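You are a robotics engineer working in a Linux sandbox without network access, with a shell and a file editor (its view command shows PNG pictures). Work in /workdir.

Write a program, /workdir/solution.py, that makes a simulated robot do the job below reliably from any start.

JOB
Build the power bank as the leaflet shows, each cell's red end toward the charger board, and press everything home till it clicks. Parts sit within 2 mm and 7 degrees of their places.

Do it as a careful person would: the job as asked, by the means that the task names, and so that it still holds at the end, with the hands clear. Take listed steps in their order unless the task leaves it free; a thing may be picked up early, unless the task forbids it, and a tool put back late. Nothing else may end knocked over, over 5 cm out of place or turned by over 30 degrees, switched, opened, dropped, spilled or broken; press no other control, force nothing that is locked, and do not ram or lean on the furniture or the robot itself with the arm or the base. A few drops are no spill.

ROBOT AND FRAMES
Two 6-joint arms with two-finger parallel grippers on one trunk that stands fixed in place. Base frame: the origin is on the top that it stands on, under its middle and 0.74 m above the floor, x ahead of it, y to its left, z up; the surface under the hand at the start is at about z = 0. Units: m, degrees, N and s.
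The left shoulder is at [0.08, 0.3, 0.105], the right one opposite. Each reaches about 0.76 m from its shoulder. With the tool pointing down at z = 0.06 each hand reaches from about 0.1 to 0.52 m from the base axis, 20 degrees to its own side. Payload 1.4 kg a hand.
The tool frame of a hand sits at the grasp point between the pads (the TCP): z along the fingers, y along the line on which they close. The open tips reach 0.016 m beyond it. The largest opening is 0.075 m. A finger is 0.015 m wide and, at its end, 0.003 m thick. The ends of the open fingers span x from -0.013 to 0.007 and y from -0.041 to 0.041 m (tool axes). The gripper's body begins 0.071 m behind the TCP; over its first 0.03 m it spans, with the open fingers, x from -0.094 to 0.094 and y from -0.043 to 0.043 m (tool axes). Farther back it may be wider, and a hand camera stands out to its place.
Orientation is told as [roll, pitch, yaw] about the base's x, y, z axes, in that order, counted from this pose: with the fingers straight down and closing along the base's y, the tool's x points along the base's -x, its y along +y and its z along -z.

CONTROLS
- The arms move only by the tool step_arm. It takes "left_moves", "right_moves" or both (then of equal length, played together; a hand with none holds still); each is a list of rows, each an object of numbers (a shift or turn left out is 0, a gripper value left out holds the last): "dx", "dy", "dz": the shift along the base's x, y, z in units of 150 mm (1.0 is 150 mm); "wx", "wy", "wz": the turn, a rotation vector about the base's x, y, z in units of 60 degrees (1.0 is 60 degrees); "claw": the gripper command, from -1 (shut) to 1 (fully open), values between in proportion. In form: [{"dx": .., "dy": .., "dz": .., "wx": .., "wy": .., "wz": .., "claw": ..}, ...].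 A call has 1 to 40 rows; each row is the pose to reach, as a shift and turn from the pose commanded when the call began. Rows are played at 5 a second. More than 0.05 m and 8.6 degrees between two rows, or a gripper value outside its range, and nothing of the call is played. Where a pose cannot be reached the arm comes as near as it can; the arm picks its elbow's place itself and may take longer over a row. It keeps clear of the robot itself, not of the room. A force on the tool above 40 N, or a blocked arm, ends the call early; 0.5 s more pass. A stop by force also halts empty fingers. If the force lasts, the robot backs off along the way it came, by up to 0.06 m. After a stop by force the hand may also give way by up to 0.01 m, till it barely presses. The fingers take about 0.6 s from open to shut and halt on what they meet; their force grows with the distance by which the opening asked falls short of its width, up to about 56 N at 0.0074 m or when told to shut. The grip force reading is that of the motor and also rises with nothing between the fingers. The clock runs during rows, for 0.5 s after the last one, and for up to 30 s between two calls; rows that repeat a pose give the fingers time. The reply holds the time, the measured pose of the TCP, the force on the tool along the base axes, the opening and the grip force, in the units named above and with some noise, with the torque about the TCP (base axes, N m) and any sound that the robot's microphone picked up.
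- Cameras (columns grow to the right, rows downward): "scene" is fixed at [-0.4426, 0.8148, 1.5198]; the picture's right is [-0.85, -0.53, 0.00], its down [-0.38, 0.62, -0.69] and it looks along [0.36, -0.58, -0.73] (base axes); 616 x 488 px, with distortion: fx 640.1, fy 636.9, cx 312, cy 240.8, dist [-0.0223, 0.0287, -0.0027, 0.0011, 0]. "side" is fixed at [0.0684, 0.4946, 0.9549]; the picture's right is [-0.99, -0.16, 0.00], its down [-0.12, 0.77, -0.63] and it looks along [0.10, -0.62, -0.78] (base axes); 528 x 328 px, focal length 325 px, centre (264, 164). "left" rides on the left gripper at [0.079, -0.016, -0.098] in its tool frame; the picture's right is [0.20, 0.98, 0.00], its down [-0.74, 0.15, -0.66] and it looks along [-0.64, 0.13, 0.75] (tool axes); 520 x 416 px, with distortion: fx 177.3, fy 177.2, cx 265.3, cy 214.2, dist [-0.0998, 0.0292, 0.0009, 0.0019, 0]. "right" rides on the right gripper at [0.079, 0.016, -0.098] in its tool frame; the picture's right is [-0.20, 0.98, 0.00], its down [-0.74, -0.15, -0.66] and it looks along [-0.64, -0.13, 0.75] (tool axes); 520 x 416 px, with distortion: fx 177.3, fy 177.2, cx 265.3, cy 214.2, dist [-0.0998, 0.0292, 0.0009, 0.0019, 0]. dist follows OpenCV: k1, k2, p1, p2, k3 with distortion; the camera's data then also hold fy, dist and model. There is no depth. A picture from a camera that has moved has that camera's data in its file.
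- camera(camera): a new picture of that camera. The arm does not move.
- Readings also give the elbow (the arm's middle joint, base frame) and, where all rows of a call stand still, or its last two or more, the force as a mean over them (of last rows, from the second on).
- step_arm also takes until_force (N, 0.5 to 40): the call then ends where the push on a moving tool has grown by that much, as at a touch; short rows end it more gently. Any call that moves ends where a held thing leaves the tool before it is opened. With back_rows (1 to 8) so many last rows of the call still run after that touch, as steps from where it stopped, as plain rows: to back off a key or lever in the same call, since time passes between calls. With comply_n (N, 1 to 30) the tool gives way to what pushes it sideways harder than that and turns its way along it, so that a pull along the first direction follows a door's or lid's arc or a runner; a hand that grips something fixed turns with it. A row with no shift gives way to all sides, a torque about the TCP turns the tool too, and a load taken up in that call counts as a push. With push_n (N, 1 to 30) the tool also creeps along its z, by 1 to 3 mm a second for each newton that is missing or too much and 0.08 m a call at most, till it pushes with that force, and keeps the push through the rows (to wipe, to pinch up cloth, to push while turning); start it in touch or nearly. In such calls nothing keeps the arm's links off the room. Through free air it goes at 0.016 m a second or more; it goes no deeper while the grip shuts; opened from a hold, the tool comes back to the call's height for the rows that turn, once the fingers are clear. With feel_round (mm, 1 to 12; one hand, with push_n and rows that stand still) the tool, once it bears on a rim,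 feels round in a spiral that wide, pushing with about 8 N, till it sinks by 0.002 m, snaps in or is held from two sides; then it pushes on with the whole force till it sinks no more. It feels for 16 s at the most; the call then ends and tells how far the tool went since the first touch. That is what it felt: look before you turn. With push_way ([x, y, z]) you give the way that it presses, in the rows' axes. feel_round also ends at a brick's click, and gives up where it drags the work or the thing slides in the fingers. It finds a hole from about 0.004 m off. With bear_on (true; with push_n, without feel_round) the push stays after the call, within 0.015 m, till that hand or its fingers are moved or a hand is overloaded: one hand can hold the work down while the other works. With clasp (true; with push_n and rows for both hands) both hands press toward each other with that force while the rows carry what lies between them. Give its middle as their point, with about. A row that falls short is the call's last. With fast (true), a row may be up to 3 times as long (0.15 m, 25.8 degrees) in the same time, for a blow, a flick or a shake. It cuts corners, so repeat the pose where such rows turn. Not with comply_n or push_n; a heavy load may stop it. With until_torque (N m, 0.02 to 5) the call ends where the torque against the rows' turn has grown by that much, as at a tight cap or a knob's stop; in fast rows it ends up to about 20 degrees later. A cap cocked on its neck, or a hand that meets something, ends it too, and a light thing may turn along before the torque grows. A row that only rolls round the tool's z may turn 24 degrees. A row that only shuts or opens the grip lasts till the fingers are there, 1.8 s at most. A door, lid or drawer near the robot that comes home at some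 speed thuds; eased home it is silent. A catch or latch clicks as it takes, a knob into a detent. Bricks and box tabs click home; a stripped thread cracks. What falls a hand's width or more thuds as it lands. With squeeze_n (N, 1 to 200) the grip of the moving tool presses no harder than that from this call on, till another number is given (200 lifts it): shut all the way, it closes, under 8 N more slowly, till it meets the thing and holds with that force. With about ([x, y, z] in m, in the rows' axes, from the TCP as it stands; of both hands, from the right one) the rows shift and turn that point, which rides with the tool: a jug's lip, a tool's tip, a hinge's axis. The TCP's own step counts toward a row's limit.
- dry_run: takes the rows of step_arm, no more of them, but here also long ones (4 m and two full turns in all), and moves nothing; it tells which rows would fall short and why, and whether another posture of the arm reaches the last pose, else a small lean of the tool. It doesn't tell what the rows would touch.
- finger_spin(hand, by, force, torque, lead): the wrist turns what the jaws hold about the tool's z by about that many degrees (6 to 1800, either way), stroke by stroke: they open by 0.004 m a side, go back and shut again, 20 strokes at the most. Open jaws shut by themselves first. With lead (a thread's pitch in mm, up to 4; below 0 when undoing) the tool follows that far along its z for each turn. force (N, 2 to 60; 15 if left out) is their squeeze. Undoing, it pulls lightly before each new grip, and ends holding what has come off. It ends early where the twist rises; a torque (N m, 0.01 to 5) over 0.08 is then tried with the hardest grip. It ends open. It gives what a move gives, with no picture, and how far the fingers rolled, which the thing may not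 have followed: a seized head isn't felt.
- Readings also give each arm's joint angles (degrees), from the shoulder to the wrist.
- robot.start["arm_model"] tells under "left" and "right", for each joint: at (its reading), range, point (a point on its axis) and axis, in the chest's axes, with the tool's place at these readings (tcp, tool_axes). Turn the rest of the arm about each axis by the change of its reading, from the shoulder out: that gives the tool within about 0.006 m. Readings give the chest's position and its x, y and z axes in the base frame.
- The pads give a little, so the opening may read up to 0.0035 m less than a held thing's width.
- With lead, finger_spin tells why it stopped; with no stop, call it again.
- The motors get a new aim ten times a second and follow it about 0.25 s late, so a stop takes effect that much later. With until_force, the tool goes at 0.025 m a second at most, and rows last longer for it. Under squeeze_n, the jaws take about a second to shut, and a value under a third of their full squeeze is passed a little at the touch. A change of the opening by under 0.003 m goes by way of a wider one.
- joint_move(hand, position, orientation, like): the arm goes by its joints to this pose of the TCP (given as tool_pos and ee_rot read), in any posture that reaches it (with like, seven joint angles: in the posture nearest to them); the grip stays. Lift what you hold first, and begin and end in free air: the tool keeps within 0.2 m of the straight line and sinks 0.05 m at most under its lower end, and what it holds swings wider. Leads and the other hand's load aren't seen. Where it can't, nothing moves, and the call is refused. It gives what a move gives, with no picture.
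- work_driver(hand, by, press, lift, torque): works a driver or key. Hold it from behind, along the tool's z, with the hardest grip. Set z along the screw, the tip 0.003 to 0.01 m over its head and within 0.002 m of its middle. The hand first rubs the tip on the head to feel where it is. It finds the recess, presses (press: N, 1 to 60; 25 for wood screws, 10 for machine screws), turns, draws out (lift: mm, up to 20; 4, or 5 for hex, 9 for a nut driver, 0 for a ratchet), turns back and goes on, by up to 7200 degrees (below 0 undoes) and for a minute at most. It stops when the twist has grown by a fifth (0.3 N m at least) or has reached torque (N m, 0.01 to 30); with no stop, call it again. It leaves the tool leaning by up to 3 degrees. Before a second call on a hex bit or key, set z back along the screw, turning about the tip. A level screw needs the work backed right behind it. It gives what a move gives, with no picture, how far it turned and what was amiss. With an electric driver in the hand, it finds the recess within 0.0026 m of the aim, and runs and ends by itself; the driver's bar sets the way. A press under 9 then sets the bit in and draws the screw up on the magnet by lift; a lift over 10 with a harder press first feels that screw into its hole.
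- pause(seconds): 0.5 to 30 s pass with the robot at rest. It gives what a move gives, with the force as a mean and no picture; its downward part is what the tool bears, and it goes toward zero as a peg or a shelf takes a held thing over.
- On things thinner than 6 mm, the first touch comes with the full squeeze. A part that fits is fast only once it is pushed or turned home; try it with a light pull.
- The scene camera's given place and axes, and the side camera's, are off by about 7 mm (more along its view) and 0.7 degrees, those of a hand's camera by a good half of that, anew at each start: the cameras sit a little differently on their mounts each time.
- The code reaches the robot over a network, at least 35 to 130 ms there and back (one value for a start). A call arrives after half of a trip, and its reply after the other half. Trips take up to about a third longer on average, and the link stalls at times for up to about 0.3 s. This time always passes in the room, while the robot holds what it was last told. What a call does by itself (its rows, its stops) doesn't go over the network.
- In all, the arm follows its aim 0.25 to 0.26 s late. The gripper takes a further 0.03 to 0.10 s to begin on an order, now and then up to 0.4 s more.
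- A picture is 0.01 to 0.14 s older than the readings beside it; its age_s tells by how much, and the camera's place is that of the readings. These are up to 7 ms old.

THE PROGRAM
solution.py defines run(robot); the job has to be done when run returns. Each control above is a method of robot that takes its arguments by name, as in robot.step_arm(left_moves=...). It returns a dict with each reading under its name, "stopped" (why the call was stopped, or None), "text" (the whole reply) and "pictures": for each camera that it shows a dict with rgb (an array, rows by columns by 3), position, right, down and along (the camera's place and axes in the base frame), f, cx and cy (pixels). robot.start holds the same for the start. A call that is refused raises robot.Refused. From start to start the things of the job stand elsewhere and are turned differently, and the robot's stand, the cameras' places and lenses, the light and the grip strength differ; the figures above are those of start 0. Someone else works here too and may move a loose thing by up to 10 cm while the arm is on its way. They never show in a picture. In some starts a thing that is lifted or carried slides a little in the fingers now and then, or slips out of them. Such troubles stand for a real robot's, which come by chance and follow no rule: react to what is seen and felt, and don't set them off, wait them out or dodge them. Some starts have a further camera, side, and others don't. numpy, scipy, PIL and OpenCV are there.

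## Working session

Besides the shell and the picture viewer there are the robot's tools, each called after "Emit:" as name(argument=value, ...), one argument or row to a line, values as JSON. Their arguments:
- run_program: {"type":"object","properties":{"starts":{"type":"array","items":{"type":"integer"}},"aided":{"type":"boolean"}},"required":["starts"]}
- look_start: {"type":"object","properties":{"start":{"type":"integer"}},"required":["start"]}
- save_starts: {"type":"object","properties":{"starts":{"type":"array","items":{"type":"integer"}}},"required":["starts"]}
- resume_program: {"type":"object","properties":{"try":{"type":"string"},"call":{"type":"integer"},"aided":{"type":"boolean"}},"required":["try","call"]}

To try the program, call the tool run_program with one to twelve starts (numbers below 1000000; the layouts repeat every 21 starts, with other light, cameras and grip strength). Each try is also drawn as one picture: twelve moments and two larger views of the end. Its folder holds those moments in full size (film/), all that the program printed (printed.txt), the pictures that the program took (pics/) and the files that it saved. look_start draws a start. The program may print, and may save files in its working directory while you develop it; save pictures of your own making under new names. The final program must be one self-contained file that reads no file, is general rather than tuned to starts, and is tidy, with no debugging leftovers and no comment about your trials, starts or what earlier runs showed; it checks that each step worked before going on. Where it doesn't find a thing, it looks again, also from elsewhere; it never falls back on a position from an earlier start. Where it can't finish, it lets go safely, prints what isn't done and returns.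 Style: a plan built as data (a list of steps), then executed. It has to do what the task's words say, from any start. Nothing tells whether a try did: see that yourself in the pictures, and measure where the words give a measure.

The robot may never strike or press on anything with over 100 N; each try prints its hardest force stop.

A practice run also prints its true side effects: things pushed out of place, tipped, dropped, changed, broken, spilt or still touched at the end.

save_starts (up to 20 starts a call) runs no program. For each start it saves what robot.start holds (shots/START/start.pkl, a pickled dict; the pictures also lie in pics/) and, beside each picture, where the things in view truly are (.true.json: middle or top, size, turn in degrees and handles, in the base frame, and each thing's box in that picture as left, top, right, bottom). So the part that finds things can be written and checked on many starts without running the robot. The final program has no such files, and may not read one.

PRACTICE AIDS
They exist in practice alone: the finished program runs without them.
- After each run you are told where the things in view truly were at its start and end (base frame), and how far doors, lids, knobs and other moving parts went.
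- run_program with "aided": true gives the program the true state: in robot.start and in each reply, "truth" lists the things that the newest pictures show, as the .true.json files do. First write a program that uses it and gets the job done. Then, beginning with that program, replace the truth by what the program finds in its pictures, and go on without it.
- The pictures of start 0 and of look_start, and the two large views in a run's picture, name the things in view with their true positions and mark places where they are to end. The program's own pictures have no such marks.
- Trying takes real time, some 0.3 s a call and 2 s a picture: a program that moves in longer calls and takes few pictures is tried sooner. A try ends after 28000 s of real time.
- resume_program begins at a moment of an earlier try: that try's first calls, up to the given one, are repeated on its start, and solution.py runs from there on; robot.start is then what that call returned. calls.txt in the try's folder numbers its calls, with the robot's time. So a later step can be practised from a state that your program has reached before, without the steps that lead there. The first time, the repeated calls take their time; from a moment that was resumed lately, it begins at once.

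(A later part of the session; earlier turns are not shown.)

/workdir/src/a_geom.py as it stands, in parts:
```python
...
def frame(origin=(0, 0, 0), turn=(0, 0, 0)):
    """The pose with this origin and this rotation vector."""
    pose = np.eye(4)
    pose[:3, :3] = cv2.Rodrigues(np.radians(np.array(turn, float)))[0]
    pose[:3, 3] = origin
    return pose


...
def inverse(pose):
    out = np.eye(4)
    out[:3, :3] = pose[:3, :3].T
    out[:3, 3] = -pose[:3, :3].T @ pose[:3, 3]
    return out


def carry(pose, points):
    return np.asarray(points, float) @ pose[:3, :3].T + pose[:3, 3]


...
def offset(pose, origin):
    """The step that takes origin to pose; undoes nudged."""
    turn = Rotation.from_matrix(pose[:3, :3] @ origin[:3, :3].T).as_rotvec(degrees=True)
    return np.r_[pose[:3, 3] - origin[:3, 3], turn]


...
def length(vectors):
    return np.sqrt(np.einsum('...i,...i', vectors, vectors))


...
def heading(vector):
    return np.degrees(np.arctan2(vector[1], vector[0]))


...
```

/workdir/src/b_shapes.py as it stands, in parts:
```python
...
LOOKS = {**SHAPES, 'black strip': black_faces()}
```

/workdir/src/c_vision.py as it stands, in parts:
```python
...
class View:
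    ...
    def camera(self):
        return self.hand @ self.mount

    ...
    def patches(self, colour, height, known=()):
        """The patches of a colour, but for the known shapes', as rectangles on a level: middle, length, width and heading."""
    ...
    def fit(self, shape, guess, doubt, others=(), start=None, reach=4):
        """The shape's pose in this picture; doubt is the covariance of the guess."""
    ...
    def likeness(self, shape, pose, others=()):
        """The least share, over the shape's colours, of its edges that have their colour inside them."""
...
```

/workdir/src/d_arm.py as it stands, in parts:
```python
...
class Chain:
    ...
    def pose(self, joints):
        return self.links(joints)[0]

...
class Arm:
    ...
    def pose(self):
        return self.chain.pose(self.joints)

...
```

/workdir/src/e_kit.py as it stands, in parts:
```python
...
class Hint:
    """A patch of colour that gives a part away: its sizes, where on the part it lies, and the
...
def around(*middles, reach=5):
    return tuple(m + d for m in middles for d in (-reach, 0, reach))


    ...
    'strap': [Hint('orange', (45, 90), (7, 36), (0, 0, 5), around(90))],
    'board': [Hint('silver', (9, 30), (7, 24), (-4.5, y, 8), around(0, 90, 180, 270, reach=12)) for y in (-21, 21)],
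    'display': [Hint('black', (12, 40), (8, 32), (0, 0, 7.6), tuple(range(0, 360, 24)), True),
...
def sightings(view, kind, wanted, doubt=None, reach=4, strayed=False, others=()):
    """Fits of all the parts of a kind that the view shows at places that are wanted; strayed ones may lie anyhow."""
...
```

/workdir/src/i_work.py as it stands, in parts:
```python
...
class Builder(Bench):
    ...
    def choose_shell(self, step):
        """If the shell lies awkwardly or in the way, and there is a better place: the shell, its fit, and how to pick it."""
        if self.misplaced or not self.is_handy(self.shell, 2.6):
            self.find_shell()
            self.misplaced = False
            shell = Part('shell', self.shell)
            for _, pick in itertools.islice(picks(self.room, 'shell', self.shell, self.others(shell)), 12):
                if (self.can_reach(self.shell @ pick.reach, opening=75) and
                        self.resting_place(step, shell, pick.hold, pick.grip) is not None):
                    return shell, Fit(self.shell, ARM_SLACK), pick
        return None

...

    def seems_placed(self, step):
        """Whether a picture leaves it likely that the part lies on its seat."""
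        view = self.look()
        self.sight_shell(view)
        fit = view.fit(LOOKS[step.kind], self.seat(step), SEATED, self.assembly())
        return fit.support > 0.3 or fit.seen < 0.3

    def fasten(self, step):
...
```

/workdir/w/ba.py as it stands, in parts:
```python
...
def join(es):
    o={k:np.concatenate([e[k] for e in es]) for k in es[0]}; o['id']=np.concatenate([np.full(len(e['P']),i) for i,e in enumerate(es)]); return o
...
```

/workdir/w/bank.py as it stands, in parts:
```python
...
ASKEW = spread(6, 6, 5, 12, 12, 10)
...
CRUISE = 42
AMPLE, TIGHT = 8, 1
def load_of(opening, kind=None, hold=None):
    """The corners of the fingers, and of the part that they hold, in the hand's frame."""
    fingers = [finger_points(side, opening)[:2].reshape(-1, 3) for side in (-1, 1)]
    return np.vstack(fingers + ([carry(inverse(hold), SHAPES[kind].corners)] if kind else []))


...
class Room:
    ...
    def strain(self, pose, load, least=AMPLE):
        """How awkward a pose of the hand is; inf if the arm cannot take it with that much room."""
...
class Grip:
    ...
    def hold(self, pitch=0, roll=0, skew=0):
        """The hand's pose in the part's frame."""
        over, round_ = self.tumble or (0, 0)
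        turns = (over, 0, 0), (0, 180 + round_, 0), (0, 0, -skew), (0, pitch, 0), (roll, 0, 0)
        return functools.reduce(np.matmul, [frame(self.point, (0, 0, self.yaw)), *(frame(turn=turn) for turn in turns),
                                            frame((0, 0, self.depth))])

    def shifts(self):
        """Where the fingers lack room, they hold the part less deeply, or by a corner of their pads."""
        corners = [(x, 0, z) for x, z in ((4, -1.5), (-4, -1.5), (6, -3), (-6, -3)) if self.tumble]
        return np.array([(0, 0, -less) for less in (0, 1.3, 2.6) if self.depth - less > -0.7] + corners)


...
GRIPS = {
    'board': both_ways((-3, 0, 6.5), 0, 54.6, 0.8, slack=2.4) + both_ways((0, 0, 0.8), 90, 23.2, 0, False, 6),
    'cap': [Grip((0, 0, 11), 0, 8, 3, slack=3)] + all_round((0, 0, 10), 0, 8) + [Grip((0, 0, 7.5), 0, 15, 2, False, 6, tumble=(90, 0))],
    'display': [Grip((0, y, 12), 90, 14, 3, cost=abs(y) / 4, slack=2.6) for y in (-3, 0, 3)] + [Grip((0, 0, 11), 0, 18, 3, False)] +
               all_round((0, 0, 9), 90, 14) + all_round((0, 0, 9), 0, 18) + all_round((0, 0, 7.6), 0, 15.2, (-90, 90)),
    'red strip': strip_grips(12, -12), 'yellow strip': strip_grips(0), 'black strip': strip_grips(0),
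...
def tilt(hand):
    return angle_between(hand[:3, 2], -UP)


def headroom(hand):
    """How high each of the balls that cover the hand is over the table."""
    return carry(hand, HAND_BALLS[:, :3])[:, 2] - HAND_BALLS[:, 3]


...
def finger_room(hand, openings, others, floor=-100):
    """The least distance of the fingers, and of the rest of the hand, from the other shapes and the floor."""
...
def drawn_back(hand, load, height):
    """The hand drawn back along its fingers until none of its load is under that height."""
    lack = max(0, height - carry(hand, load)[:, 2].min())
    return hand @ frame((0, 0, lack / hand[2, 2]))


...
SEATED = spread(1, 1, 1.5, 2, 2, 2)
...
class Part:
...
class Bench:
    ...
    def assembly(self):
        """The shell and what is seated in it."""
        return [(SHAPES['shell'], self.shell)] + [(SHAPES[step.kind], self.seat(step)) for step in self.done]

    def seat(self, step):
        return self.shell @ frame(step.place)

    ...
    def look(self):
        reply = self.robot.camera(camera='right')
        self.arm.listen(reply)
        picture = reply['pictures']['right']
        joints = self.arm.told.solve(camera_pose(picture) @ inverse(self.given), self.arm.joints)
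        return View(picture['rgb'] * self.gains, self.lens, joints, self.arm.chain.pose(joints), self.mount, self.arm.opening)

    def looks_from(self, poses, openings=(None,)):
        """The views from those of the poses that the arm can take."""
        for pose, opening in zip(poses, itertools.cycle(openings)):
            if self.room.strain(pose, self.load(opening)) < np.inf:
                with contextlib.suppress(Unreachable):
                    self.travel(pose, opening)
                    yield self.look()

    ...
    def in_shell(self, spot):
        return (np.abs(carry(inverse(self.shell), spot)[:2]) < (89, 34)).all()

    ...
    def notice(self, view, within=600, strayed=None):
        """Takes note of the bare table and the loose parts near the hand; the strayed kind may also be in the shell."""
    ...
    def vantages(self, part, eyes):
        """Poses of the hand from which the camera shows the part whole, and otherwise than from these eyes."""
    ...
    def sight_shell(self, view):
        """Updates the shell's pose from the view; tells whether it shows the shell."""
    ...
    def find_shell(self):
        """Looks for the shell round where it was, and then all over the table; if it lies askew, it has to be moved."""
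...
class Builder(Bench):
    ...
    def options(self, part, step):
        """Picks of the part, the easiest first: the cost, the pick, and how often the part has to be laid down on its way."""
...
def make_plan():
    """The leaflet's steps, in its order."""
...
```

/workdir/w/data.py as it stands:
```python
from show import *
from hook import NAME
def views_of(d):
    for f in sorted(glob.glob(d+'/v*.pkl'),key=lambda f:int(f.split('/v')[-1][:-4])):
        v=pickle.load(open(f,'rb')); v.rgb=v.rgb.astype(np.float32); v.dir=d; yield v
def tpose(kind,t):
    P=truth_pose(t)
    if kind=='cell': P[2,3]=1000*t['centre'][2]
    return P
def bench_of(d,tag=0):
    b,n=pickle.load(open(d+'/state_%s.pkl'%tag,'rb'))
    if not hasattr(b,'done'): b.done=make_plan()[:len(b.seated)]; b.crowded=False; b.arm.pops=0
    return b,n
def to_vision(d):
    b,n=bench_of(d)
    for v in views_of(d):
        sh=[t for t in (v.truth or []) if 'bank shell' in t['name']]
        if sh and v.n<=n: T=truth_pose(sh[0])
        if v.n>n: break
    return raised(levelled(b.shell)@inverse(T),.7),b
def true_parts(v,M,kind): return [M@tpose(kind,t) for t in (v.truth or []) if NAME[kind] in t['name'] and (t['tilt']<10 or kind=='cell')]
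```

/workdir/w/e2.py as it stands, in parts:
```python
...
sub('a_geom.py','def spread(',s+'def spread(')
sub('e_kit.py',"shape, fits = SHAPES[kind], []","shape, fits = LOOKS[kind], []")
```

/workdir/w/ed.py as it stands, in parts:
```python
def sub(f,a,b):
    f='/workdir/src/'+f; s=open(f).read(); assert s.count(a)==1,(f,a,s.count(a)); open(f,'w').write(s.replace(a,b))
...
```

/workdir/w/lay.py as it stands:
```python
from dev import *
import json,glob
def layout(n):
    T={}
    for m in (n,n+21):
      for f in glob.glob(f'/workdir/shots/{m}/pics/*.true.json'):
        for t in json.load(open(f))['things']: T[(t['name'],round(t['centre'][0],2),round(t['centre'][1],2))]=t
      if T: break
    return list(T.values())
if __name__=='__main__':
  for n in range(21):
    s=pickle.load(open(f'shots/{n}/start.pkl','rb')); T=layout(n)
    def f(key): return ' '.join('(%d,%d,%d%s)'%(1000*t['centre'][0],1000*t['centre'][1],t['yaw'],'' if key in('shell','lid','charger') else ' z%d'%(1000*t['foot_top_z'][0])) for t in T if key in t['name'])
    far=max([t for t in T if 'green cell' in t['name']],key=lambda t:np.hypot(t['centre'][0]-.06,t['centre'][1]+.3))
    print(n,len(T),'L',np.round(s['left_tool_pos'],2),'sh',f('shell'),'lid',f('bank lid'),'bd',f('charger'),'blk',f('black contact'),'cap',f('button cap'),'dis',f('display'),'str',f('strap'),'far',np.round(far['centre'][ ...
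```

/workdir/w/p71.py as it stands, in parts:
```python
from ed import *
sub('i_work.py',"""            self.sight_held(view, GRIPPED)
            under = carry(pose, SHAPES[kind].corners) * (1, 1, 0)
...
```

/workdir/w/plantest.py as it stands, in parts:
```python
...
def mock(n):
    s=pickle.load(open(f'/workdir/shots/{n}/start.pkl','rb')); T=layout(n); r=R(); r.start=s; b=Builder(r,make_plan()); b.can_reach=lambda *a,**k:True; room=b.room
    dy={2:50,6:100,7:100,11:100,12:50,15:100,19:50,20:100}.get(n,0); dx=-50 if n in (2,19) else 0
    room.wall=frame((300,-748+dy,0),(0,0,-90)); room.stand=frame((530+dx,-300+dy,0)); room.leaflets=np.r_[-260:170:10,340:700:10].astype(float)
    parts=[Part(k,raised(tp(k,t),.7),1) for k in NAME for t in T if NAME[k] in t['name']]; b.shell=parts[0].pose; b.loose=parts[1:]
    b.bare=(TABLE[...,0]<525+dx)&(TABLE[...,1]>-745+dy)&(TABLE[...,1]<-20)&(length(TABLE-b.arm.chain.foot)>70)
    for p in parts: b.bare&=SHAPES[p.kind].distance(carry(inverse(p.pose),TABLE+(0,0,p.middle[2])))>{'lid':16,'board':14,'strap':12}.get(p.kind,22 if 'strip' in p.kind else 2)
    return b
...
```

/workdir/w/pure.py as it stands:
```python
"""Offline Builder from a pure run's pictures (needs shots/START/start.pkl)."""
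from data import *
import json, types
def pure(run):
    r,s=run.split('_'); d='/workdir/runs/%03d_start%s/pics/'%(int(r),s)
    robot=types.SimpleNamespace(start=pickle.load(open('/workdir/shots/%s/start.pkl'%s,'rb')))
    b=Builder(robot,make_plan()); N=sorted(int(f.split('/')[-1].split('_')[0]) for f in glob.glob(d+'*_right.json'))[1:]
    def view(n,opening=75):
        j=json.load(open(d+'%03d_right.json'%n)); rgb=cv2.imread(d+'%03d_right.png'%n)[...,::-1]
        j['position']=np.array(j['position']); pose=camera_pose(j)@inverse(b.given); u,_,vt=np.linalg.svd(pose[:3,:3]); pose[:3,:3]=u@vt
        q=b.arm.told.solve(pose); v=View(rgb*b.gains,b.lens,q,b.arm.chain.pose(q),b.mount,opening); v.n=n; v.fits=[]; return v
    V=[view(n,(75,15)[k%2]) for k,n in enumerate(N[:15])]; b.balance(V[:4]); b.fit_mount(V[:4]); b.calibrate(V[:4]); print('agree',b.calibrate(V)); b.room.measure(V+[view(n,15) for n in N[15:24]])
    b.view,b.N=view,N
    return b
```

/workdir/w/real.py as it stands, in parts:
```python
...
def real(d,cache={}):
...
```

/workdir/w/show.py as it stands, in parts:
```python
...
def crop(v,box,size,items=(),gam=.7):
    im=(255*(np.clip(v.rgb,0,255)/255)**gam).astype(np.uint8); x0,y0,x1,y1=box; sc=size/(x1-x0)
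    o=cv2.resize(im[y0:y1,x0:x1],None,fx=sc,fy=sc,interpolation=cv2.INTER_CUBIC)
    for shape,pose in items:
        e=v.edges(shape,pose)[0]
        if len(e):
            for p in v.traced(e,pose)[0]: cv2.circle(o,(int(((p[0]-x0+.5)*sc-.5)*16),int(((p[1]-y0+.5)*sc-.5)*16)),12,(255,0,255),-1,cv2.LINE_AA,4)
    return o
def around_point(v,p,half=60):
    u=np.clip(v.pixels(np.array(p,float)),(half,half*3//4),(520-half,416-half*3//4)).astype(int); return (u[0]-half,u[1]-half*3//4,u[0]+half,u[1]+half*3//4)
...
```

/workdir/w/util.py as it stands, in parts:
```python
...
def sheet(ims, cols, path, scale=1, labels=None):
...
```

```bash
cd /workdir/w; ls ../runs/055_start311/pics | grep png | cut -c1-3 | tail -135 | head -60| tr '\n' ' '; echo; python - <<'E'
last=0;out=[]
for l in open('/workdir/runs/055_start311/calls.txt'):
    p=l.split()
    if len(p)<4: continue
    t=float(p[1])
    if 290<=int(p[0])<=440: out.append('D' if p[3]=='dry_run' else ('| CAM%s'%(p[0]) if p[3]=='camera' else '%.1f'%(t-last)))
    last=t
print(' '.join(out))
E
```

```text
301 308 311 320 323 330 333 343 354 357 365 375 378 381 384 386 390 396 399 409 418 421 425 428 431 434 437 440 444 447 451 454 457 460 463 467 470 473 476 479 482 485 488 494 497 500 503 506 509 513 516 519 522 525 529 532 535 538 541 544 
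2.4 2.4 | CAM292 1.9 2.5 | CAM295 D 4.4 3.4 2.0 1.2 1.1 0.8 1.8 | CAM304 4.2 3.0 2.0 1.2 1.2 0.7 1.8 D 2.8 | CAM314 D 1.8 | CAM317 D D D D 3.9 3.4 3.1 | CAM325 2.4 1.8 1.6 1.8 D D D 3.4 | CAM334 3.4 3.1 | CAM337 3.0 3.0 | CAM340 3.0 3.0 | CAM343 3.1 | CAM345 3.1 3.0 | CAM348 2.5 2.3 2.6 2.6 2.2 | CAM354 1.9 1.9 | CAM357 D 4.4 3.5 2.1 1.2 1.3 0.8 1.9 | CAM366 4.3 2.0 1.2 1.2 0.8 1.8 D 4.3 | CAM375 D 1.6 | CAM378 D 2.0 | CAM381 D 2.4 | CAM384 D 2.0 | CAM387 D 3.8 | CAM390 D 2.6 | CAM393 D 2.8 | CAM396 D 4.6 | CAM399 D 4.4 | CAM402 D 1.6 | CAM405 D 1.6 | CAM408 D 1.6 | CAM411 D 1.5 | CAM414 D 1.8 | CAM417 D 2.0 | CAM420 D 1.6 | CAM423 D 2.0 | CAM426 D 2.0 | CAM429 D 1.8 | CAM432 D 1.8 | CAM435 D 3.4 | CAM438 D 3.6
```

```bash
cd /workdir; sed -n 1,175p src/g_grips.py
```

```text
# ---------------------------------------------------------------- grips

@dataclass(frozen=True)
class Grip:
    """A way to hold a part: between which point's sides, turned how, how wide, and how far the tips
    reach beyond that point. One that does not fit serves only to move the part; one with a tumble, a roll
    and a pitch, is for a part that has fallen over. To let go, the fingers open by the slack."""
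    point: tuple
    yaw: float
    width: float
    depth: float
    fits: bool = True
    cost: float = 0.0
    slack: float = 4.0
    tumble: tuple = ()

    def hold(self, pitch=0, roll=0, skew=0):
        """The hand's pose in the part's frame."""
        over, round_ = self.tumble or (0, 0)
        turns = (over, 0, 0), (0, 180 + round_, 0), (0, 0, -skew), (0, pitch, 0), (roll, 0, 0)
        return functools.reduce(np.matmul, [frame(self.point, (0, 0, self.yaw)), *(frame(turn=turn) for turn in turns),
                                            frame((0, 0, self.depth))])

    def shifts(self):
        """Where the fingers lack room, they hold the part less deeply, or by a corner of their pads."""
        corners = [(x, 0, z) for x, z in ((4, -1.5), (-4, -1.5), (6, -3), (-6, -3)) if self.tumble]
        return np.array([(0, 0, -less) for less in (0, 1.3, 2.6) if self.depth - less > -0.7] + corners)


def both_ways(point, yaw, *rest, **options):
    return [Grip(point, yaw + turn, *rest, **options) for turn in (0, 180)]


def all_round(point, yaw, width, rolls=(0,)):
    return [Grip(point, yaw, width, 2, False, 4, tumble=(roll, pitch)) for roll in rolls for pitch in range(0, 360, 6)]


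def strip_grips(*places):
    return ([Grip((0, y, 15), 90, 3, 0.5) for y in places] + all_round((0, 0, 15.5), 0, 62) +
            [grip for y in (0, 20) for grip in all_round((0, y, 8.5), 0, 17, (90,))])


GRIPS = {
    'board': both_ways((-3, 0, 6.5), 0, 54.6, 0.8, slack=2.4) + both_ways((0, 0, 0.8), 90, 23.2, 0, False, 6),
    'cap': [Grip((0, 0, 11), 0, 8, 3, slack=3)] + all_round((0, 0, 10), 0, 8) + [Grip((0, 0, 7.5), 0, 15, 2, False, 6, tumble=(90, 0))],
    'display': [Grip((0, y, 12), 90, 14, 3, cost=abs(y) / 4, slack=2.6) for y in (-3, 0, 3)] + [Grip((0, 0, 11), 0, 18, 3, False)] +
               all_round((0, 0, 9), 90, 14) + all_round((0, 0, 9), 0, 18) + all_round((0, 0, 7.6), 0, 15.2, (-90, 90)),
    'red strip': strip_grips(12, -12), 'yellow strip': strip_grips(0), 'black strip': strip_grips(0),
    'cell': both_ways((0, 0, 0), 0, 18, 2.5) + both_ways((0, 0, 0), 90, 65, 3, False) +
            [grip for x in (-16, 16) for grip in both_ways((x, 0, 0), 0, 18, 2.5, cost=3)] +
            [grip for x in either_way((12, 24, 30)) for grip in both_ways((x, 0, 0), 0, 18, 1, False, max(5, abs(x) / 4))],
    'strap': [Grip((0, y, 5), 90, 14, 3, slack=3) for y in (-11, 11)] + [Grip((0, 0, 5), 0, 68, 2, cost=2)] +
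             [Grip((0, y, 5), 90, 14, 2, False, 5) for y in (-22, 22)] + all_round((0, 0, 4.6), 0, 68) + all_round((0, 11, 2.5), 90, 14),
    'lid': both_ways((0, 0, 4), 0, 68, 2) + [grip for x in (-35, 35) for grip in both_ways((x, 0, 4), 0, 68, 2, False, 5)],
    'shell': [grip for x in either_way((0, 20, 40)) for grip in both_ways((x, 0, 16), 0, 68, 2, cost=abs(x) / 15)],
}

# The turns about its middle that leave a part as it is.
TWINS = {'cap': [(0, 0, yaw) for yaw in range(15, 360, 15)], 'display': [(0, 0, 180)], 'strap': [(0, 0, 180)],
         **dict.fromkeys(STRIPS, 180 * np.eye(3))}

# How far the hand may pitch, roll and skew from a grip. As they close, the pads square any part up but the thin strap.
LEANS = {
    'lid': ((0,), (0,), (0,)), 'shell': ((0, 12), (0,), (0,)), 'board': ((0, 12), (0,), (0,)), 'strap': ((0, 12, 24), (0, 10), (0,)),
    'cell': ((0, 12, 24, 35), (0, 12, 24), (0, 28, 45)), 'cap': ((0, 12, 24, 35, 44), (0, 10, 20), (0,)),
    'display': ((0, 12, 24, 33), (0, 10, 20), (0, 22)), **dict.fromkeys(STRIPS, ((0, 12, 24), (0,), (0,))),
}

# The ways to set a part down, the best first: its lie, how far it may then lean, and how many more turns it needs.
ON_SIDE = [(FALLEN, 30, 1), (inverse(FALLEN), 30, 1)]
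STANDS = {
    'cap': [(UPRIGHT, 15, 0)] + ON_SIDE, **dict.fromkeys(STRIPS, [(UPRIGHT, 4, 0)] + ON_SIDE),
    'display': [(UPRIGHT, 15, 0)] + ON_SIDE + [(frame(turn=(x, 0, 0)), 20, rank) for x, rank in ((90, 1), (-90, 1), (180, 2))],
    'strap': [(UPRIGHT, 15, 0)] + [(lie, 12, rank) for lie, _, rank in ON_SIDE] + [(frame(turn=(180, 0, 0)), 15, 2)],
}
RESTAGING = 16


def tilt(hand):
    return angle_between(hand[:3, 2], -UP)


def headroom(hand):
    """How high each of the balls that cover the hand is over the table."""
    return carry(hand, HAND_BALLS[:, :3])[:, 2] - HAND_BALLS[:, 3]


def rests(kind, hold):
    """The ways to set down a part that is held so, the best first: its pose, and how often in all it is then laid down."""
    spare = -0.5 if kind in STRIPS else 6
    for lie, sway, rank in STANDS.get(kind, [(UPRIGHT, 15, 0)]):
        axis = unit(np.cross((lie @ hold)[:3, 2], -UP))
        leaning = [frame(turn=lean * axis) @ lie for lean in np.linspace(0, sway, 6) if tilt(lie @ hold) - lean < 50]
        poses = [raised(pose, 0.7 - underside(kind, pose)) for pose in leaning]
        for pose in itertools.islice((pose for pose in poses if headroom(pose @ hold).min() > spare), 1):
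            yield pose, rank + 1


def stops_for(kind, hold):
    return next(rests(kind, hold), (None, 9))[1]


@functools.cache
def least_stops(kind, grip, pitch):
    return 0 if grip.fits else stops_for(kind, grip.hold(pitch) @ frame((0, 0, -6)))


def twins(kind, pose):
    return [pose] + [pose @ SHAPES[kind].spun(turn) for turn in TWINS.get(kind, ())]


def finger_room(hand, openings, others, floor=-100):
    """The least distance of the fingers, and of the rest of the hand, from the other shapes and the floor."""
    skin = [SKIN[s] + (0, s * opening / 2, 0) for s in (-1, 1) for opening in openings]
    points = carry(hand, np.vstack(skin + [HAND_BALLS[:, :3]]))
    sizes = np.r_[np.zeros(len(points) - len(HAND_BALLS)), HAND_BALLS[:, 3]]
    gaps = [(shape.distance(carry(inverse(pose), points)) - sizes).min() for shape, pose in others
            if (length(points - carry(pose, shape.middle)) - sizes).min() < shape.radius + 3]
    return min(gaps + [points[:, 2].min() - floor])


def drawn_back(hand, load, height):
    """The hand drawn back along its fingers until none of its load is under that height."""
    lack = max(0, height - carry(hand, load)[:, 2].min())
    return hand @ frame((0, 0, lack / hand[2, 2]))


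@dataclass
class Pick:
    """A grip on a part: the hand's pose in the part's frame, its opening, the most that the shut fingers
    may read, the hold once the part is lifted, and how often at least the part has to be laid down on its way."""
    grip: Grip
    reach: np.ndarray
    opening: float
    widest: float
    hold: np.ndarray
    stops: int


def picks(room, kind, pose, others):
    """The picks that the arm can make, each after its cost, the easiest first."""
    def rate(cost, grip, lean, twin):
        reach, skew = twin @ grip.hold(*lean), np.radians(abs(lean[2]))
        width = (grip.width + 13 * np.sin(skew)) / np.cos(skew)
        if tilt(pose @ reach) > 46:
            return []
        for shift, spare in itertools.product(grip.shifts(), (6, 4, 2.2)):
            hand, opening = pose @ reach @ frame(shift), min(width + 2 * spare, 75)
            if finger_room(hand, (opening, grip.width), others, floor) > 0.6:
                load = load_of(opening)
                cost += room.strain(hand, load, TIGHT) + (6 - spare) / 2 + min(1.5 * length(shift), 4)
                pick = Pick(grip, reach @ frame(shift), opening, grip.width + 2 + abs(lean[1]) / 6,
                            grip.hold(lean[0], lean[1] * (kind == 'strap')) @ frame(shift), least_stops(kind, grip, lean[0]))
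                clear = cost < np.inf and room.strain(drawn_back(hand, load, CRUISE + 8), load, TIGHT) < np.inf
                return [(cost, pick)] * bool(clear)
        return []

    floor, turns = min(underside(kind, pose), 5) - 0.6, twins(kind, UPRIGHT)
    ways = [(grip.cost + sum((np.abs(lean) / (12, 6.5, 7)) ** 1.5) + RESTAGING * least_stops(kind, grip, lean[0]), grip, lean)
            for lean in itertools.product(*map(either_way, LEANS[kind])) for grip in GRIPS[kind]
            if not (grip.tumble and any(lean) or grip.fits and abs(lean[2]) > 30)]
    return cheapest_first(((*way, twin) for way in sorted(ways, key=first) for twin in turns), rate)


def lane_picks(room, kind, pose, shell, others):
    """The same for a small part that has fallen between the ribs: the pads close along the lane, and square it up."""
    shape, lane, options = SHAPES[kind], heading(shell[:3, 0]), []
    middle, corners = carry(pose, shape.middle), carry(pose, shape.corners)
    twist = (lane - heading(pose[:3, 2 * int(abs(pose[2, 2]) < 0.5)]) + 45) % 90 - 45
    squared = frame(middle, (0, 0, twist)) @ frame(-middle) @ pose
    grip, opening = Grip(shape.middle, 0, np.ptp(shape.corners, axis=0).min(), 0, False), np.ptp(corners @ shell[:3, 0]) + 8
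    rises = np.arange(0, corners[:, 2].max() - middle[2] - 2.5, 1.3)
    for yaw, pitch, aside, rise in itertools.product((90, 270), (0, 12, 24, 33), range(-6, 7), rises):
        hand = frame(middle, (0, 0, lane + yaw)) @ DOWN @ frame(turn=(0, -pitch, 0)) @ frame((aside, 0, -rise))
        if (gap := finger_room(hand, (opening, grip.width), others)) > -0.3:
```

```bash
cd /workdir/w; cat > t112.py <<'E'
from pure import *
from show import *
b=pure('55_311'); plan=make_plan()
print('shell',b.shell[:3,3].round(1),heading(b.shell[:3,0]))
b.done=plan[:5]; st=plan[5]; ims=[];lab=[]
for n,op in ((396,2),(399,9),(409,0),(418,0),(421,75),(425,75),(428,75),(431,75),(434,75)):
    v=b.view(n,op); ok=b.sight_shell(v)
    f=v.fit(LOOKS[st.kind],b.seat(st),SEATED,b.assembly())
    g=v.fit(LOOKS[st.kind],b.seat(st),ASKEW,b.assembly())
    print(n,ok,b.shell[:3,3].round(1),round(heading(b.shell[:3,0]),1),'strip',offset(inverse(b.seat(st))@f.pose,np.eye(4)).round(1),round(f.support,2),round(f.seen,2),round(v.likeness(LOOKS[st.kind],f.pose,b.assembly()),2),'askew',round(g.support,2),round(g.seen,2), 'hand',(inverse(b.seat(st))@v.hand)[:3,3].round(0))
    p=carry(b.seat(st),(0,0,10))
    ims.append(crop(v,around_point(v,p,60),300)); lab.append('%d'%(n))
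sheet(ims,5,'a.png',labels=lab)
E
python t112.py 2>&1 | grep -v sight_shell
```

```text
agree 13
shell [ 274.6 -331.5    0. ] -82.33973537175638
396 True [ 273.3 -325.6   -1.9] -81.3 strip [0. 0. 0. 0. 0. 0.] 0.0 0.0 0 askew 0.0 0.0 hand [-0. -0. 23.]
399 True [ 273.6 -325.    -2.2] -81.4 strip [0. 0. 0. 0. 0. 0.] 0.0 0.0 0 askew 0.0 0.0 hand [ 1. -2. 32.]
409 True [ 272.8 -326.6   -1.8] -81.3 strip [0. 0. 0. 0. 0. 0.] 0.0 0.0 0 askew 0.0 0.0 hand [-6. 21. 30.]
418 True [ 273.5 -325.3   -2.3] -81.0 strip [ 0.7 -0.2  0.5 -0.7  2.1 -0.4] 0.74 0.88 1 askew 0.76 0.93 hand [-72.  29.  81.]
421 True [ 273.9 -326.8   -2.3] -81.3 strip [-0.7 -0.7  0.8 -0.9  9.2 -0.8] 0.85 0.89 1 askew 0.91 0.88 hand [-21.  64.  56.]
425 True [ 274.2 -326.2   -2.1] -81.4 strip [ 1.   0.1  0.5  0.1 -0.2  0.1] 0.76 0.77 0.99 askew 0.75 0.85 hand [  6. 117.  47.]
428 True [ 274.7 -327.    -3.1] -81.3 strip [-0.6 -0.6  0.6 -0.9  9.8 -0.5] 0.82 0.77 0.96 askew 0.8 0.86 hand [ 36. -69.  49.]
431 True [ 273.9 -324.8   -2.6] -81.0 strip [-0.1 -0.5  0.3 -0.5  8.3 -0.3] 0.7 0.81 0.99 askew 0.76 0.9 hand [-5. 70. 47.]
434 True [ 273.1 -325.2   -2.2] -81.3 strip [0. 0. 0. 0. 0. 0.] 0.0 0.0 0 askew 0.0 0.0 hand [48. 68. 46.]
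```

View /workdir/w/a.png

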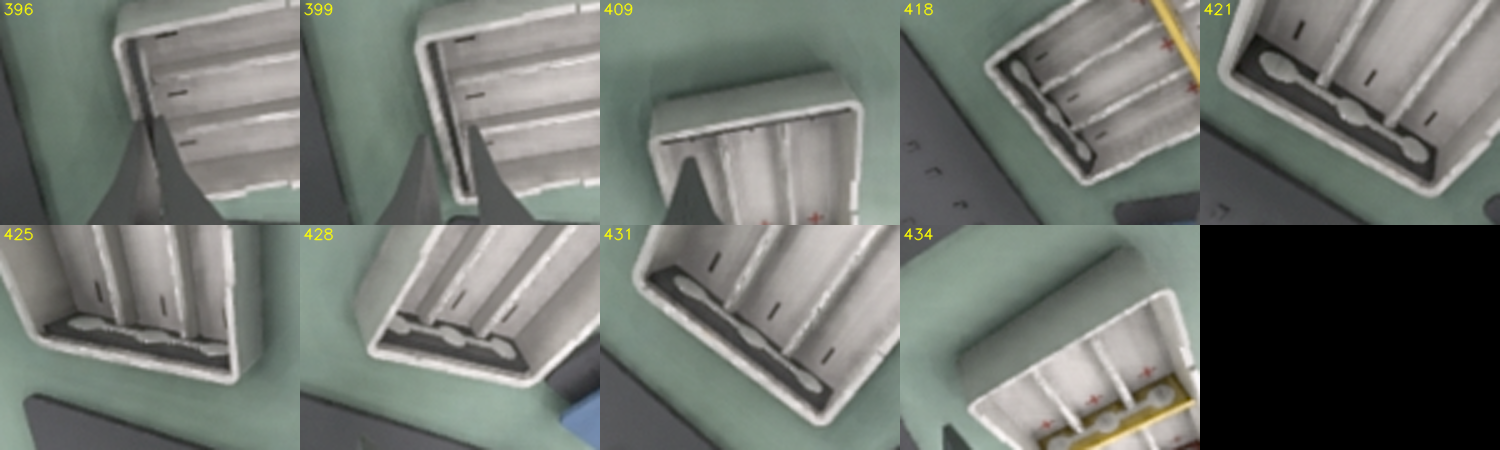

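```bash
cd /workdir/w; cp -r ../src src_055; cat ed.py; nproc; cat > p80.py <<'E'
from ed import *
sub('g_grips.py',"(0, 0, -skew), (0, pitch, 0), (roll, 0, 0)","(0, 0, -skew), (roll, 0, 0), (0, pitch, 0)")
sub('i_work.py','''    def seems_placed(self, step):
        """Whether a picture leaves it likely that the part lies on its seat."""
        view = self.look()
        self.sight_shell(view)
        fit = view.fit(LOOKS[step.kind], self.seat(step), SEATED, self.assembly())
        return fit.support > 0.3 or fit.seen < 0.3
''','''    def sight_seated(self, view, step):
        self.sight_shell(view)
        return view.fit(LOOKS[step.kind], self.seat(step), SEATED, self.assembly())

    def seems_placed(self, step):
        """Whether a picture leaves it likely that the part lies on its seat."""
        fit = self.sight_seated(self.look(), step)
        return fit.support > 0.3 or fit.seen < 0.3

    def looks_seated(self, step):
        """Whether two of three pictures, each from another side, show the part on its seat."""
        part, eyes, votes = Part(step.kind, self.seat(step)), [], 0
        while len(eyes) < 3 and votes < 2 and (view := next(self.looks_from(self.vantages(part, eyes), (75,)), None)):
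            eyes.append(view.camera[:3, 3])
            fit = self.sight_seated(view, step)
            votes += fit.support > 0.68 and fit.seen > 0.5 and length(offset(fit.pose, self.seat(step))[:3]) < 2
        return votes == 2
''')
sub('i_work.py','''            self.find_shell()
        part = Part(step.kind, self.seat(step), 20, strayed=True)
''','''            self.find_shell()
        if not step.clicks and self.looks_seated(step):
            return True
        part = Part(step.kind, self.seat(step), 20, strayed=True)
''')
sub('e_kit.py',"""around(0, 90, 180, 270, reach=12)) for y in (-21, 21)],""","""around(0, 90, 180, 270, reach=12)) for y in (-21, 21)] +
             [Hint('green', (12, 70), (8, 32), (0, 2, 1.6), tuple(range(0, 360, 15)), True)],""")
E
python p80.py; sh mk.sh; cat > t113.py <<'E'
from pure import *
from show import *
import time
b=pure('55_303'); plan=b.todo
b.shell=frame((98,-545,0))
for n,op in ((146,75),(150,75),(154,75),(157,75),(161,75),(179,15),(182,15),(229,15),(292,15),(295,15)):
    v=b.view(n,op); ok=b.sight_shell(v); t=time.time()
    print(n,ok,[(carry(inverse(b.shell),m).round().tolist(),round(l),round(s)) for m,l,s,a in v.patches('green',10) if b.in_shell(m)])
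    for f in sightings(v,'board',b.in_shell,strayed=True,others=b.assembly()):
        print('    ',offset(inverse(b.shell)@f.pose,np.eye(4)).round(1),round(f.support,2),round(f.seen,2),round(time.time()-t,1))
        if n==157: pickle.dump((b.shell,f.pose),open('/tmp/b303.pkl','wb'))
E
python t113.py 2>&1 | grep -v sight_shell
```

```text
def sub(f,a,b):
    f='/workdir/src/'+f; s=open(f).read(); assert s.count(a)==1,(f,a,s.count(a)); open(f,'w').write(s.replace(a,b))
def between(f,a,b,new):
    f='/workdir/src/'+f; s=open(f).read(); i=s.index(a); j=s.index(b,i) if b else len(s); open(f,'w').write(s[:i]+new+s[j:])
2
agree 1
146 False [([-69.0, -10.0, 10.0], 27, 13), ([-63.0, -0.0, 10.0], 17, 13), ([-51.0, -19.0, 10.0], 5, 3)]
     [-62.9  -3.7  16.9  -7.1  21.7  12.9] 0.8 0.91 17.2
     [-62.9  -3.7  16.9  -6.6  21.7  13. ] 0.81 0.91 17.2
     [-62.9  -3.7  16.9  -6.6  21.8  13. ] 0.81 0.91 17.2
150 False [([-65.0, -16.0, 10.0], 33, 14), ([-59.0, -7.0, 10.0], 19, 10), ([-72.0, 19.0, 10.0], 9, 2), ([-58.0, 15.0, 10.0], 13, 1)]
     [ -59.7   -6.7    4.   -37.3    4.2 -156.9] 0.61 0.51 9.6
154 True [([-54.0, -22.0, 9.0], 13, 5), ([-56.0, -6.0, 9.0], 21, 20)]
     [-49.9   0.   17.7  -7.1  20.8  14. ] 0.81 0.94 3.2
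157 True []
161 True [([-54.0, 10.0, 11.0], 17, 8)]
     [-50.5   0.7  15.7  -3.7  21.3  14. ] 0.81 0.97 3.5
179 True [([-53.0, -7.0, 12.0], 27, 21)]
     [-48.4   1.1  19.2  -6.3  21.3  14.3] 0.74 0.93 3.2
182 True [([-51.0, -8.0, 11.0], 28, 19)]
     [-50.4  -2.   14.4  -8.6  19.9  13.9] 0.74 0.92 3.2
229 True [([-56.0, -3.0, 10.0], 17, 17)]
     [-45.1   4.9  26.3  -0.4  17.5  10.9] 0.7 0.99 3.4
292 False [([-50.0, -16.0, 10.0], 13, 3), ([-49.0, 0.0, 11.0], 18, 14)]
     [-45.5   1.2  18.5  -6.1  19.6  13.6] 0.87 0.95 3.5
295 True [([-49.0, -5.0, 10.0], 28, 16)]
     [-51.1   1.9  22.8  -4.9  21.1  13.9] 0.83 0.95 3.5
```

```bash
cd /workdir/w; cat > t114.py <<'E'
from pure import *
import time
b=pure('55_303'); plan=b.todo
b.shell=frame((98,-545,0))
for n in b.N[:24]: b.notice(b.view(n,15),0)
part=Part('board',b.shell@frame((-49.9,0,17),(-6.5,21,14)),9,True); b.loose=[part]
t=time.time()
for c,p,s in itertools.islice(b.options(part,plan[0]),6): print(round(c,1),p.grip,p.opening,s,round(tilt(part.pose@p.reach)))
print(time.time()-t)
views=[b.view(n) for n in (146,150,154,157,161)]
E
python t114.py 2>&1 | tail -9; cat plantest.py | head -50; cat real.py | head -40
```

```text
agree 1
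0.06295943260192871
from lay import *
NAME={'shell':'shell','lid':'bank lid','cell':'green cell','strap':'strap','board':'charger','display':'display','cap':'button cap','red strip':'red contact','yellow strip':'yellow contact','black strip':'black contact'}
def tp(kind,t):
    P=truth_pose(t)
    if kind=='cap' and t['tilt']>80: P=frame(1000*np.array(t['centre']),(0,0,t['yaw']))@FALLEN@frame((0,0,-7.5))
    if kind=='cell': P[2,3]=1000*t['centre'][2]
    return P
class R: pass
def mock(n):
    s=pickle.load(open(f'/workdir/shots/{n}/start.pkl','rb')); T=layout(n); r=R(); r.start=s; b=Builder(r,make_plan()); b.can_reach=lambda *a,**k:True; room=b.room
    dy={2:50,6:100,7:100,11:100,12:50,15:100,19:50,20:100}.get(n,0); dx=-50 if n in (2,19) else 0
    room.wall=frame((300,-748+dy,0),(0,0,-90)); room.stand=frame((530+dx,-300+dy,0)); room.leaflets=np.r_[-260:170:10,340:700:10].astype(float)
    parts=[Part(k,raised(tp(k,t),.7),1) for k in NAME for t in T if NAME[k] in t['name']]; b.shell=parts[0].pose; b.loose=parts[1:]
    b.bare=(TABLE[...,0]<525+dx)&(TABLE[...,1]>-745+dy)&(TABLE[...,1]<-20)&(length(TABLE-b.arm.chain.foot)>70)
    for p in parts: b.bare&=SHAPES[p.kind].distance(carry(inverse(p.pose),TABLE+(0,0,p.middle[2])))>{'lid':16,'board':14,'strap':12}.get(p.kind,22 if 'strip' in p.kind else 2)
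    return b
if __name__=='__main__':
  for n in map(int,sys.argv[1:] or range(21)):
    b=mock(n); t0=time.time(); out=[]
    if not b.is_handy(b.shell,2.6):
        b.find_shell=lambda:None; c=b.choose_shell(None); P=b.resting_place(None,c[0],c[2].hold,c[2].grip) if c else None
        out.append('SHELL '+(str(offset(P,b.shell).round()[[0,1,5]])+str(c[2].reach[:3,3].round()) if c else 'STUCK')+'%.0fs'%(time.time()-t0)); b.shell=P if c else b.shell
    for step in make_plan():
        mine=sorted([p for p in b.loose if p.kind==step.kind],key=lambda p:length(p.pose[:2,3]-b.shell[:2,3]))
        if not mine: out.append(step.kind+':-'); continue
        p=mine[0]; o=b.options(p,step); V=b.vantages(p,[]); b.loose.remove(p)
        tl=lambda pk:round(angle_between(pk.reach[:3,2],-UP)); nv='' if len(V)>5 else '/V%d'%len(V)
        if o and not o[0][1]: out.append('%s%s%s'%(step.kind[:2],'/t%d'%tl(o[0][0]) if tl(o[0][0]) else '',nv))
        else: out.append('%s:%s%s'%(step.kind[:3].upper(),'STAGE%d/t%d'%(o[0][1],tl(o[0][0])) if o else 'NONE%s'%p.pose[:2,3].round(),nv))
        b.seated.append(Part(step.kind,frame(step.place)))
    print(n,'%.0fs'%(time.time()-t0),' '.join(out),flush=True)
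"""Offline benches rebuilt from stored views."""
from data import *
import time
def real(d,cache={}):
    d='/workdir/runs/'+d; b,n=bench_of(d); V=[v for v in views_of(d) if v.n<=n]
    b.__dict__.pop('bare',None); b.votes=np.zeros((2,*TABLE.shape[:2])); b.room.told=b.arm.told; b.todo=make_plan(); b.loose=[]; b.fumbles=0
    for v in V: v.hand=b.arm.chain.pose(v.joints); v.mount=b.mount
    b.room.measure(V)
    for k,v in enumerate(V): b.notice(v,600*(k<4 or k>=len(V)-12))
    def can_reach(*poses,opening=None):
        for p in poses:
            j=b.arm.chain.solve(p)
            if j is None or b.room.own_gap(j)<BIAS[0]: return False
        return True
    b.can_reach=can_reach; b.find_shell=lambda:None; b.V=V
    return b
BIAS=[4]
def draw_map(b,extra=()):
    img=np.repeat(b.bare.T[::-1,:,None]*np.uint8(200),3,2); img=cv2.resize(img,None,fx=2.5,fy=2.5,interpolation=0)
    px=lambda p:np.c_[(p[:,0]+62)/2,(97-p[:,1])/2].astype(np.int32)
    for p in b.loose+[Part('shell',b.shell)]: cv2.polylines(img,[cv2.convexHull(px(carry(p.pose,SHAPES[p.kind].corners)))],True,(0,0,255),1)
    for p in extra: cv2.polylines(img,[cv2.convexHull(px(carry(p.pose,SHAPES[p.kind].corners)))],True,(0,160,0),2)
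    for q in px(carry(b.room.stand,[(0,y,0) for y in b.room.leaflets])): cv2.circle(img,tuple(q.tolist()),2,(255,0,0),-1)
    return img
if __name__=='__main__':
    ims=[]
    for d in sys.argv[1:]:
        b=real(d); t0=time.time(); out=[]; ex=[]
        if not b.is_handy(b.shell,2.6):
            c=b.choose_shell(None); P=b.resting_place(None,c[0],c[2].hold,c[2].grip) if c else None
            out.append('SHELL '+(str(offset(P,b.shell).round()[[0,1,5]])+str(c[2].reach[:3,3].round()) if c else 'STUCK')+'%.0fs'%(time.time()-t0))
            if c: ex=[Part('shell',P)]
        ims.append(draw_map(b,ex))
        if ex: b.shell=P
        for step in make_plan():
            mine=sorted([p for p in b.loose if p.kind==step.kind],key=lambda p:-p.worth)
            if not mine: out.append(step.kind+':-'); continue
            p=mine[0]; o=list(itertools.islice(((x[1],x[2],x[0]) for x in itertools.islice(b.options(p,step),100) if b.can_reach(p.pose@x[1].reach)),1)); V=b.vantages(p,[]); b.loose.remove(p)
            tl=lambda pk:round(angle_between(pk.reach[:3,2],-UP)); nv='' if len(V)>5 else '/V%d'%len(V)
            if o and not o[0][1]: out.append('%s%s%s%s'%(step.kind[:2],'/t%d'%tl(o[0][0]) if tl(o[0][0]) else '','/c%.0f'%o[0][2] if o[0][2]>6 else '',nv))
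```

```bash
cd /workdir/w; cat > t114.py <<'E'
from plantest import *
import time
b=mock(9) if 0 else None
from real import real
import glob
d=[x.split('/')[-1] for x in sorted(glob.glob('/workdir/runs/0[45]*_start*')) if int(x.split('start')[1])%21==9 and glob.glob(x+'/v1*.pkl')]; print(d)
b=real(d[-1]); plan=b.todo
b.shell=frame((98,-545,0))
part=Part('board',b.shell@frame((-49.9,0,17),(-6.5,21,14)),9,True); b.loose=[part]
t=time.time()
for c,p,s in itertools.islice(b.options(part,plan[0]),6): print(round(c,1),p.grip,p.opening,s,round(tilt(part.pose@p.reach)))
print(time.time()-t)
for g in GRIPS['board']:
  for pitch in (0,12,-12):
    h=part.pose@g.hold(pitch); print(g.yaw,pitch,round(tilt(h)),[round(finger_room(h@frame(s),(g.width+4.4,g.width),b.assembly()),1) for s in g.shifts()],round(b.room.strain(h,load_of(g.width+6),TIGHT),1),round(b.room.strain(drawn_back(h,load_of(g.width+6),CRUISE+8),load_of(g.width+6),TIGHT),1),headroom(h).min().round())
E
python t114.py 2>&1 | tail -22; tail -8 real.py; ls -d ../runs/0[45]*/v1.pkl ../runs/0[45]*/v3.pkl 2>/dev/null | cut -d/ -f3 | tr '\n' ' '
```

```text
['047_start114', '050_start219', '052_start156', '054_start177']
0.0625922679901123
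0 0 22 [np.float64(-1.0), np.float64(-1.0)] 1.4 1.3 44.0
0 12 34 [np.float64(-1.0), np.float64(-1.0)] 1.6 1.1 28.0
0 -12 10 [np.float64(-1.0), np.float64(-1.0)] 1.6 1.5 52.0
180 0 22 [np.float64(-0.9), np.float64(-1.0)] 1.3 1.4 57.0
180 12 10 [np.float64(-1.0), np.float64(-0.9)] 1.2 1.2 57.0
180 -12 34 [np.float64(-1.0), np.float64(-1.0)] 1.6 1.7 42.0
90 0 22 [np.float64(-0.3)] inf inf 31.0
90 12 27 [np.float64(-0.9)] inf inf 27.0
90 -12 23 [np.float64(-0.1)] inf inf 34.0
270 0 22 [np.float64(-0.4)] 0.3 0.1 33.0
270 12 23 [np.float64(-0.1)] 0.4 0.3 30.0
270 -12 27 [np.float64(-0.3)] 0.3 0.1 34.0
            if not mine: out.append(step.kind+':-'); continue
            p=mine[0]; o=list(itertools.islice(((x[1],x[2],x[0]) for x in itertools.islice(b.options(p,step),100) if b.can_reach(p.pose@x[1].reach)),1)); V=b.vantages(p,[]); b.loose.remove(p)
            tl=lambda pk:round(angle_between(pk.reach[:3,2],-UP)); nv='' if len(V)>5 else '/V%d'%len(V)
            if o and not o[0][1]: out.append('%s%s%s%s'%(step.kind[:2],'/t%d'%tl(o[0][0]) if tl(o[0][0]) else '','/c%.0f'%o[0][2] if o[0][2]>6 else '',nv))
            else: out.append('%s:%s%s'%(step.kind[:3].upper(),'STAGE%d/t%d'%(o[0][1],tl(o[0][0])) if o else 'NONE%s'%p.pose[:2,3].round(),nv))
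            b.seated.append(Part(step.kind,frame(step.place)))
        print(d,'%.0fs'%(time.time()-t0),' '.join(out),'| extra',[(p.kind,p.pose[:2,3].round().tolist(),round(p.worth,2)) for p in b.loose],flush=True)
    cv2.imwrite('/workdir/w/a.png',np.hstack(ims))
046_start101 046_start104 046_start84 046_start85 046_start87 046_start90 046_start91 046_start92 046_start94 046_start95 046_start97 046_start99 047_start107 047_start109 047_start110 047_start112 047_start114 047_start115 047_start117 047_start119 047_start120 047_start121 047_start123 047_start124 050_start126 050_start131 050_start132 050_start136 050_start211 050_start213 050_start214 050_start217 050_start219 050_start223 050_start226 050_start230 051_start140 051_start141 051_start142 051_start143 051_start144 051_start145 051_start146 051_start147 051_start148 051_start149 051_start150 051_start151 052_start152 052_start153 052_start154 052_start155 052_start156 052_start157 052_start158 052_start159 052_start160 052_start161 052_start162 052_start163 053_start164 053_start165 053_start166 053_start167 053_start168 053_start169 053_start170 053_start171 053_start172 053_start173 053_start174 053_start175 054_start149 054_start165 054_start176 054_start177 054_start178 054_start179 054_start180 054_start181 054_start182 054_start183 054_start185 054_start189 
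```

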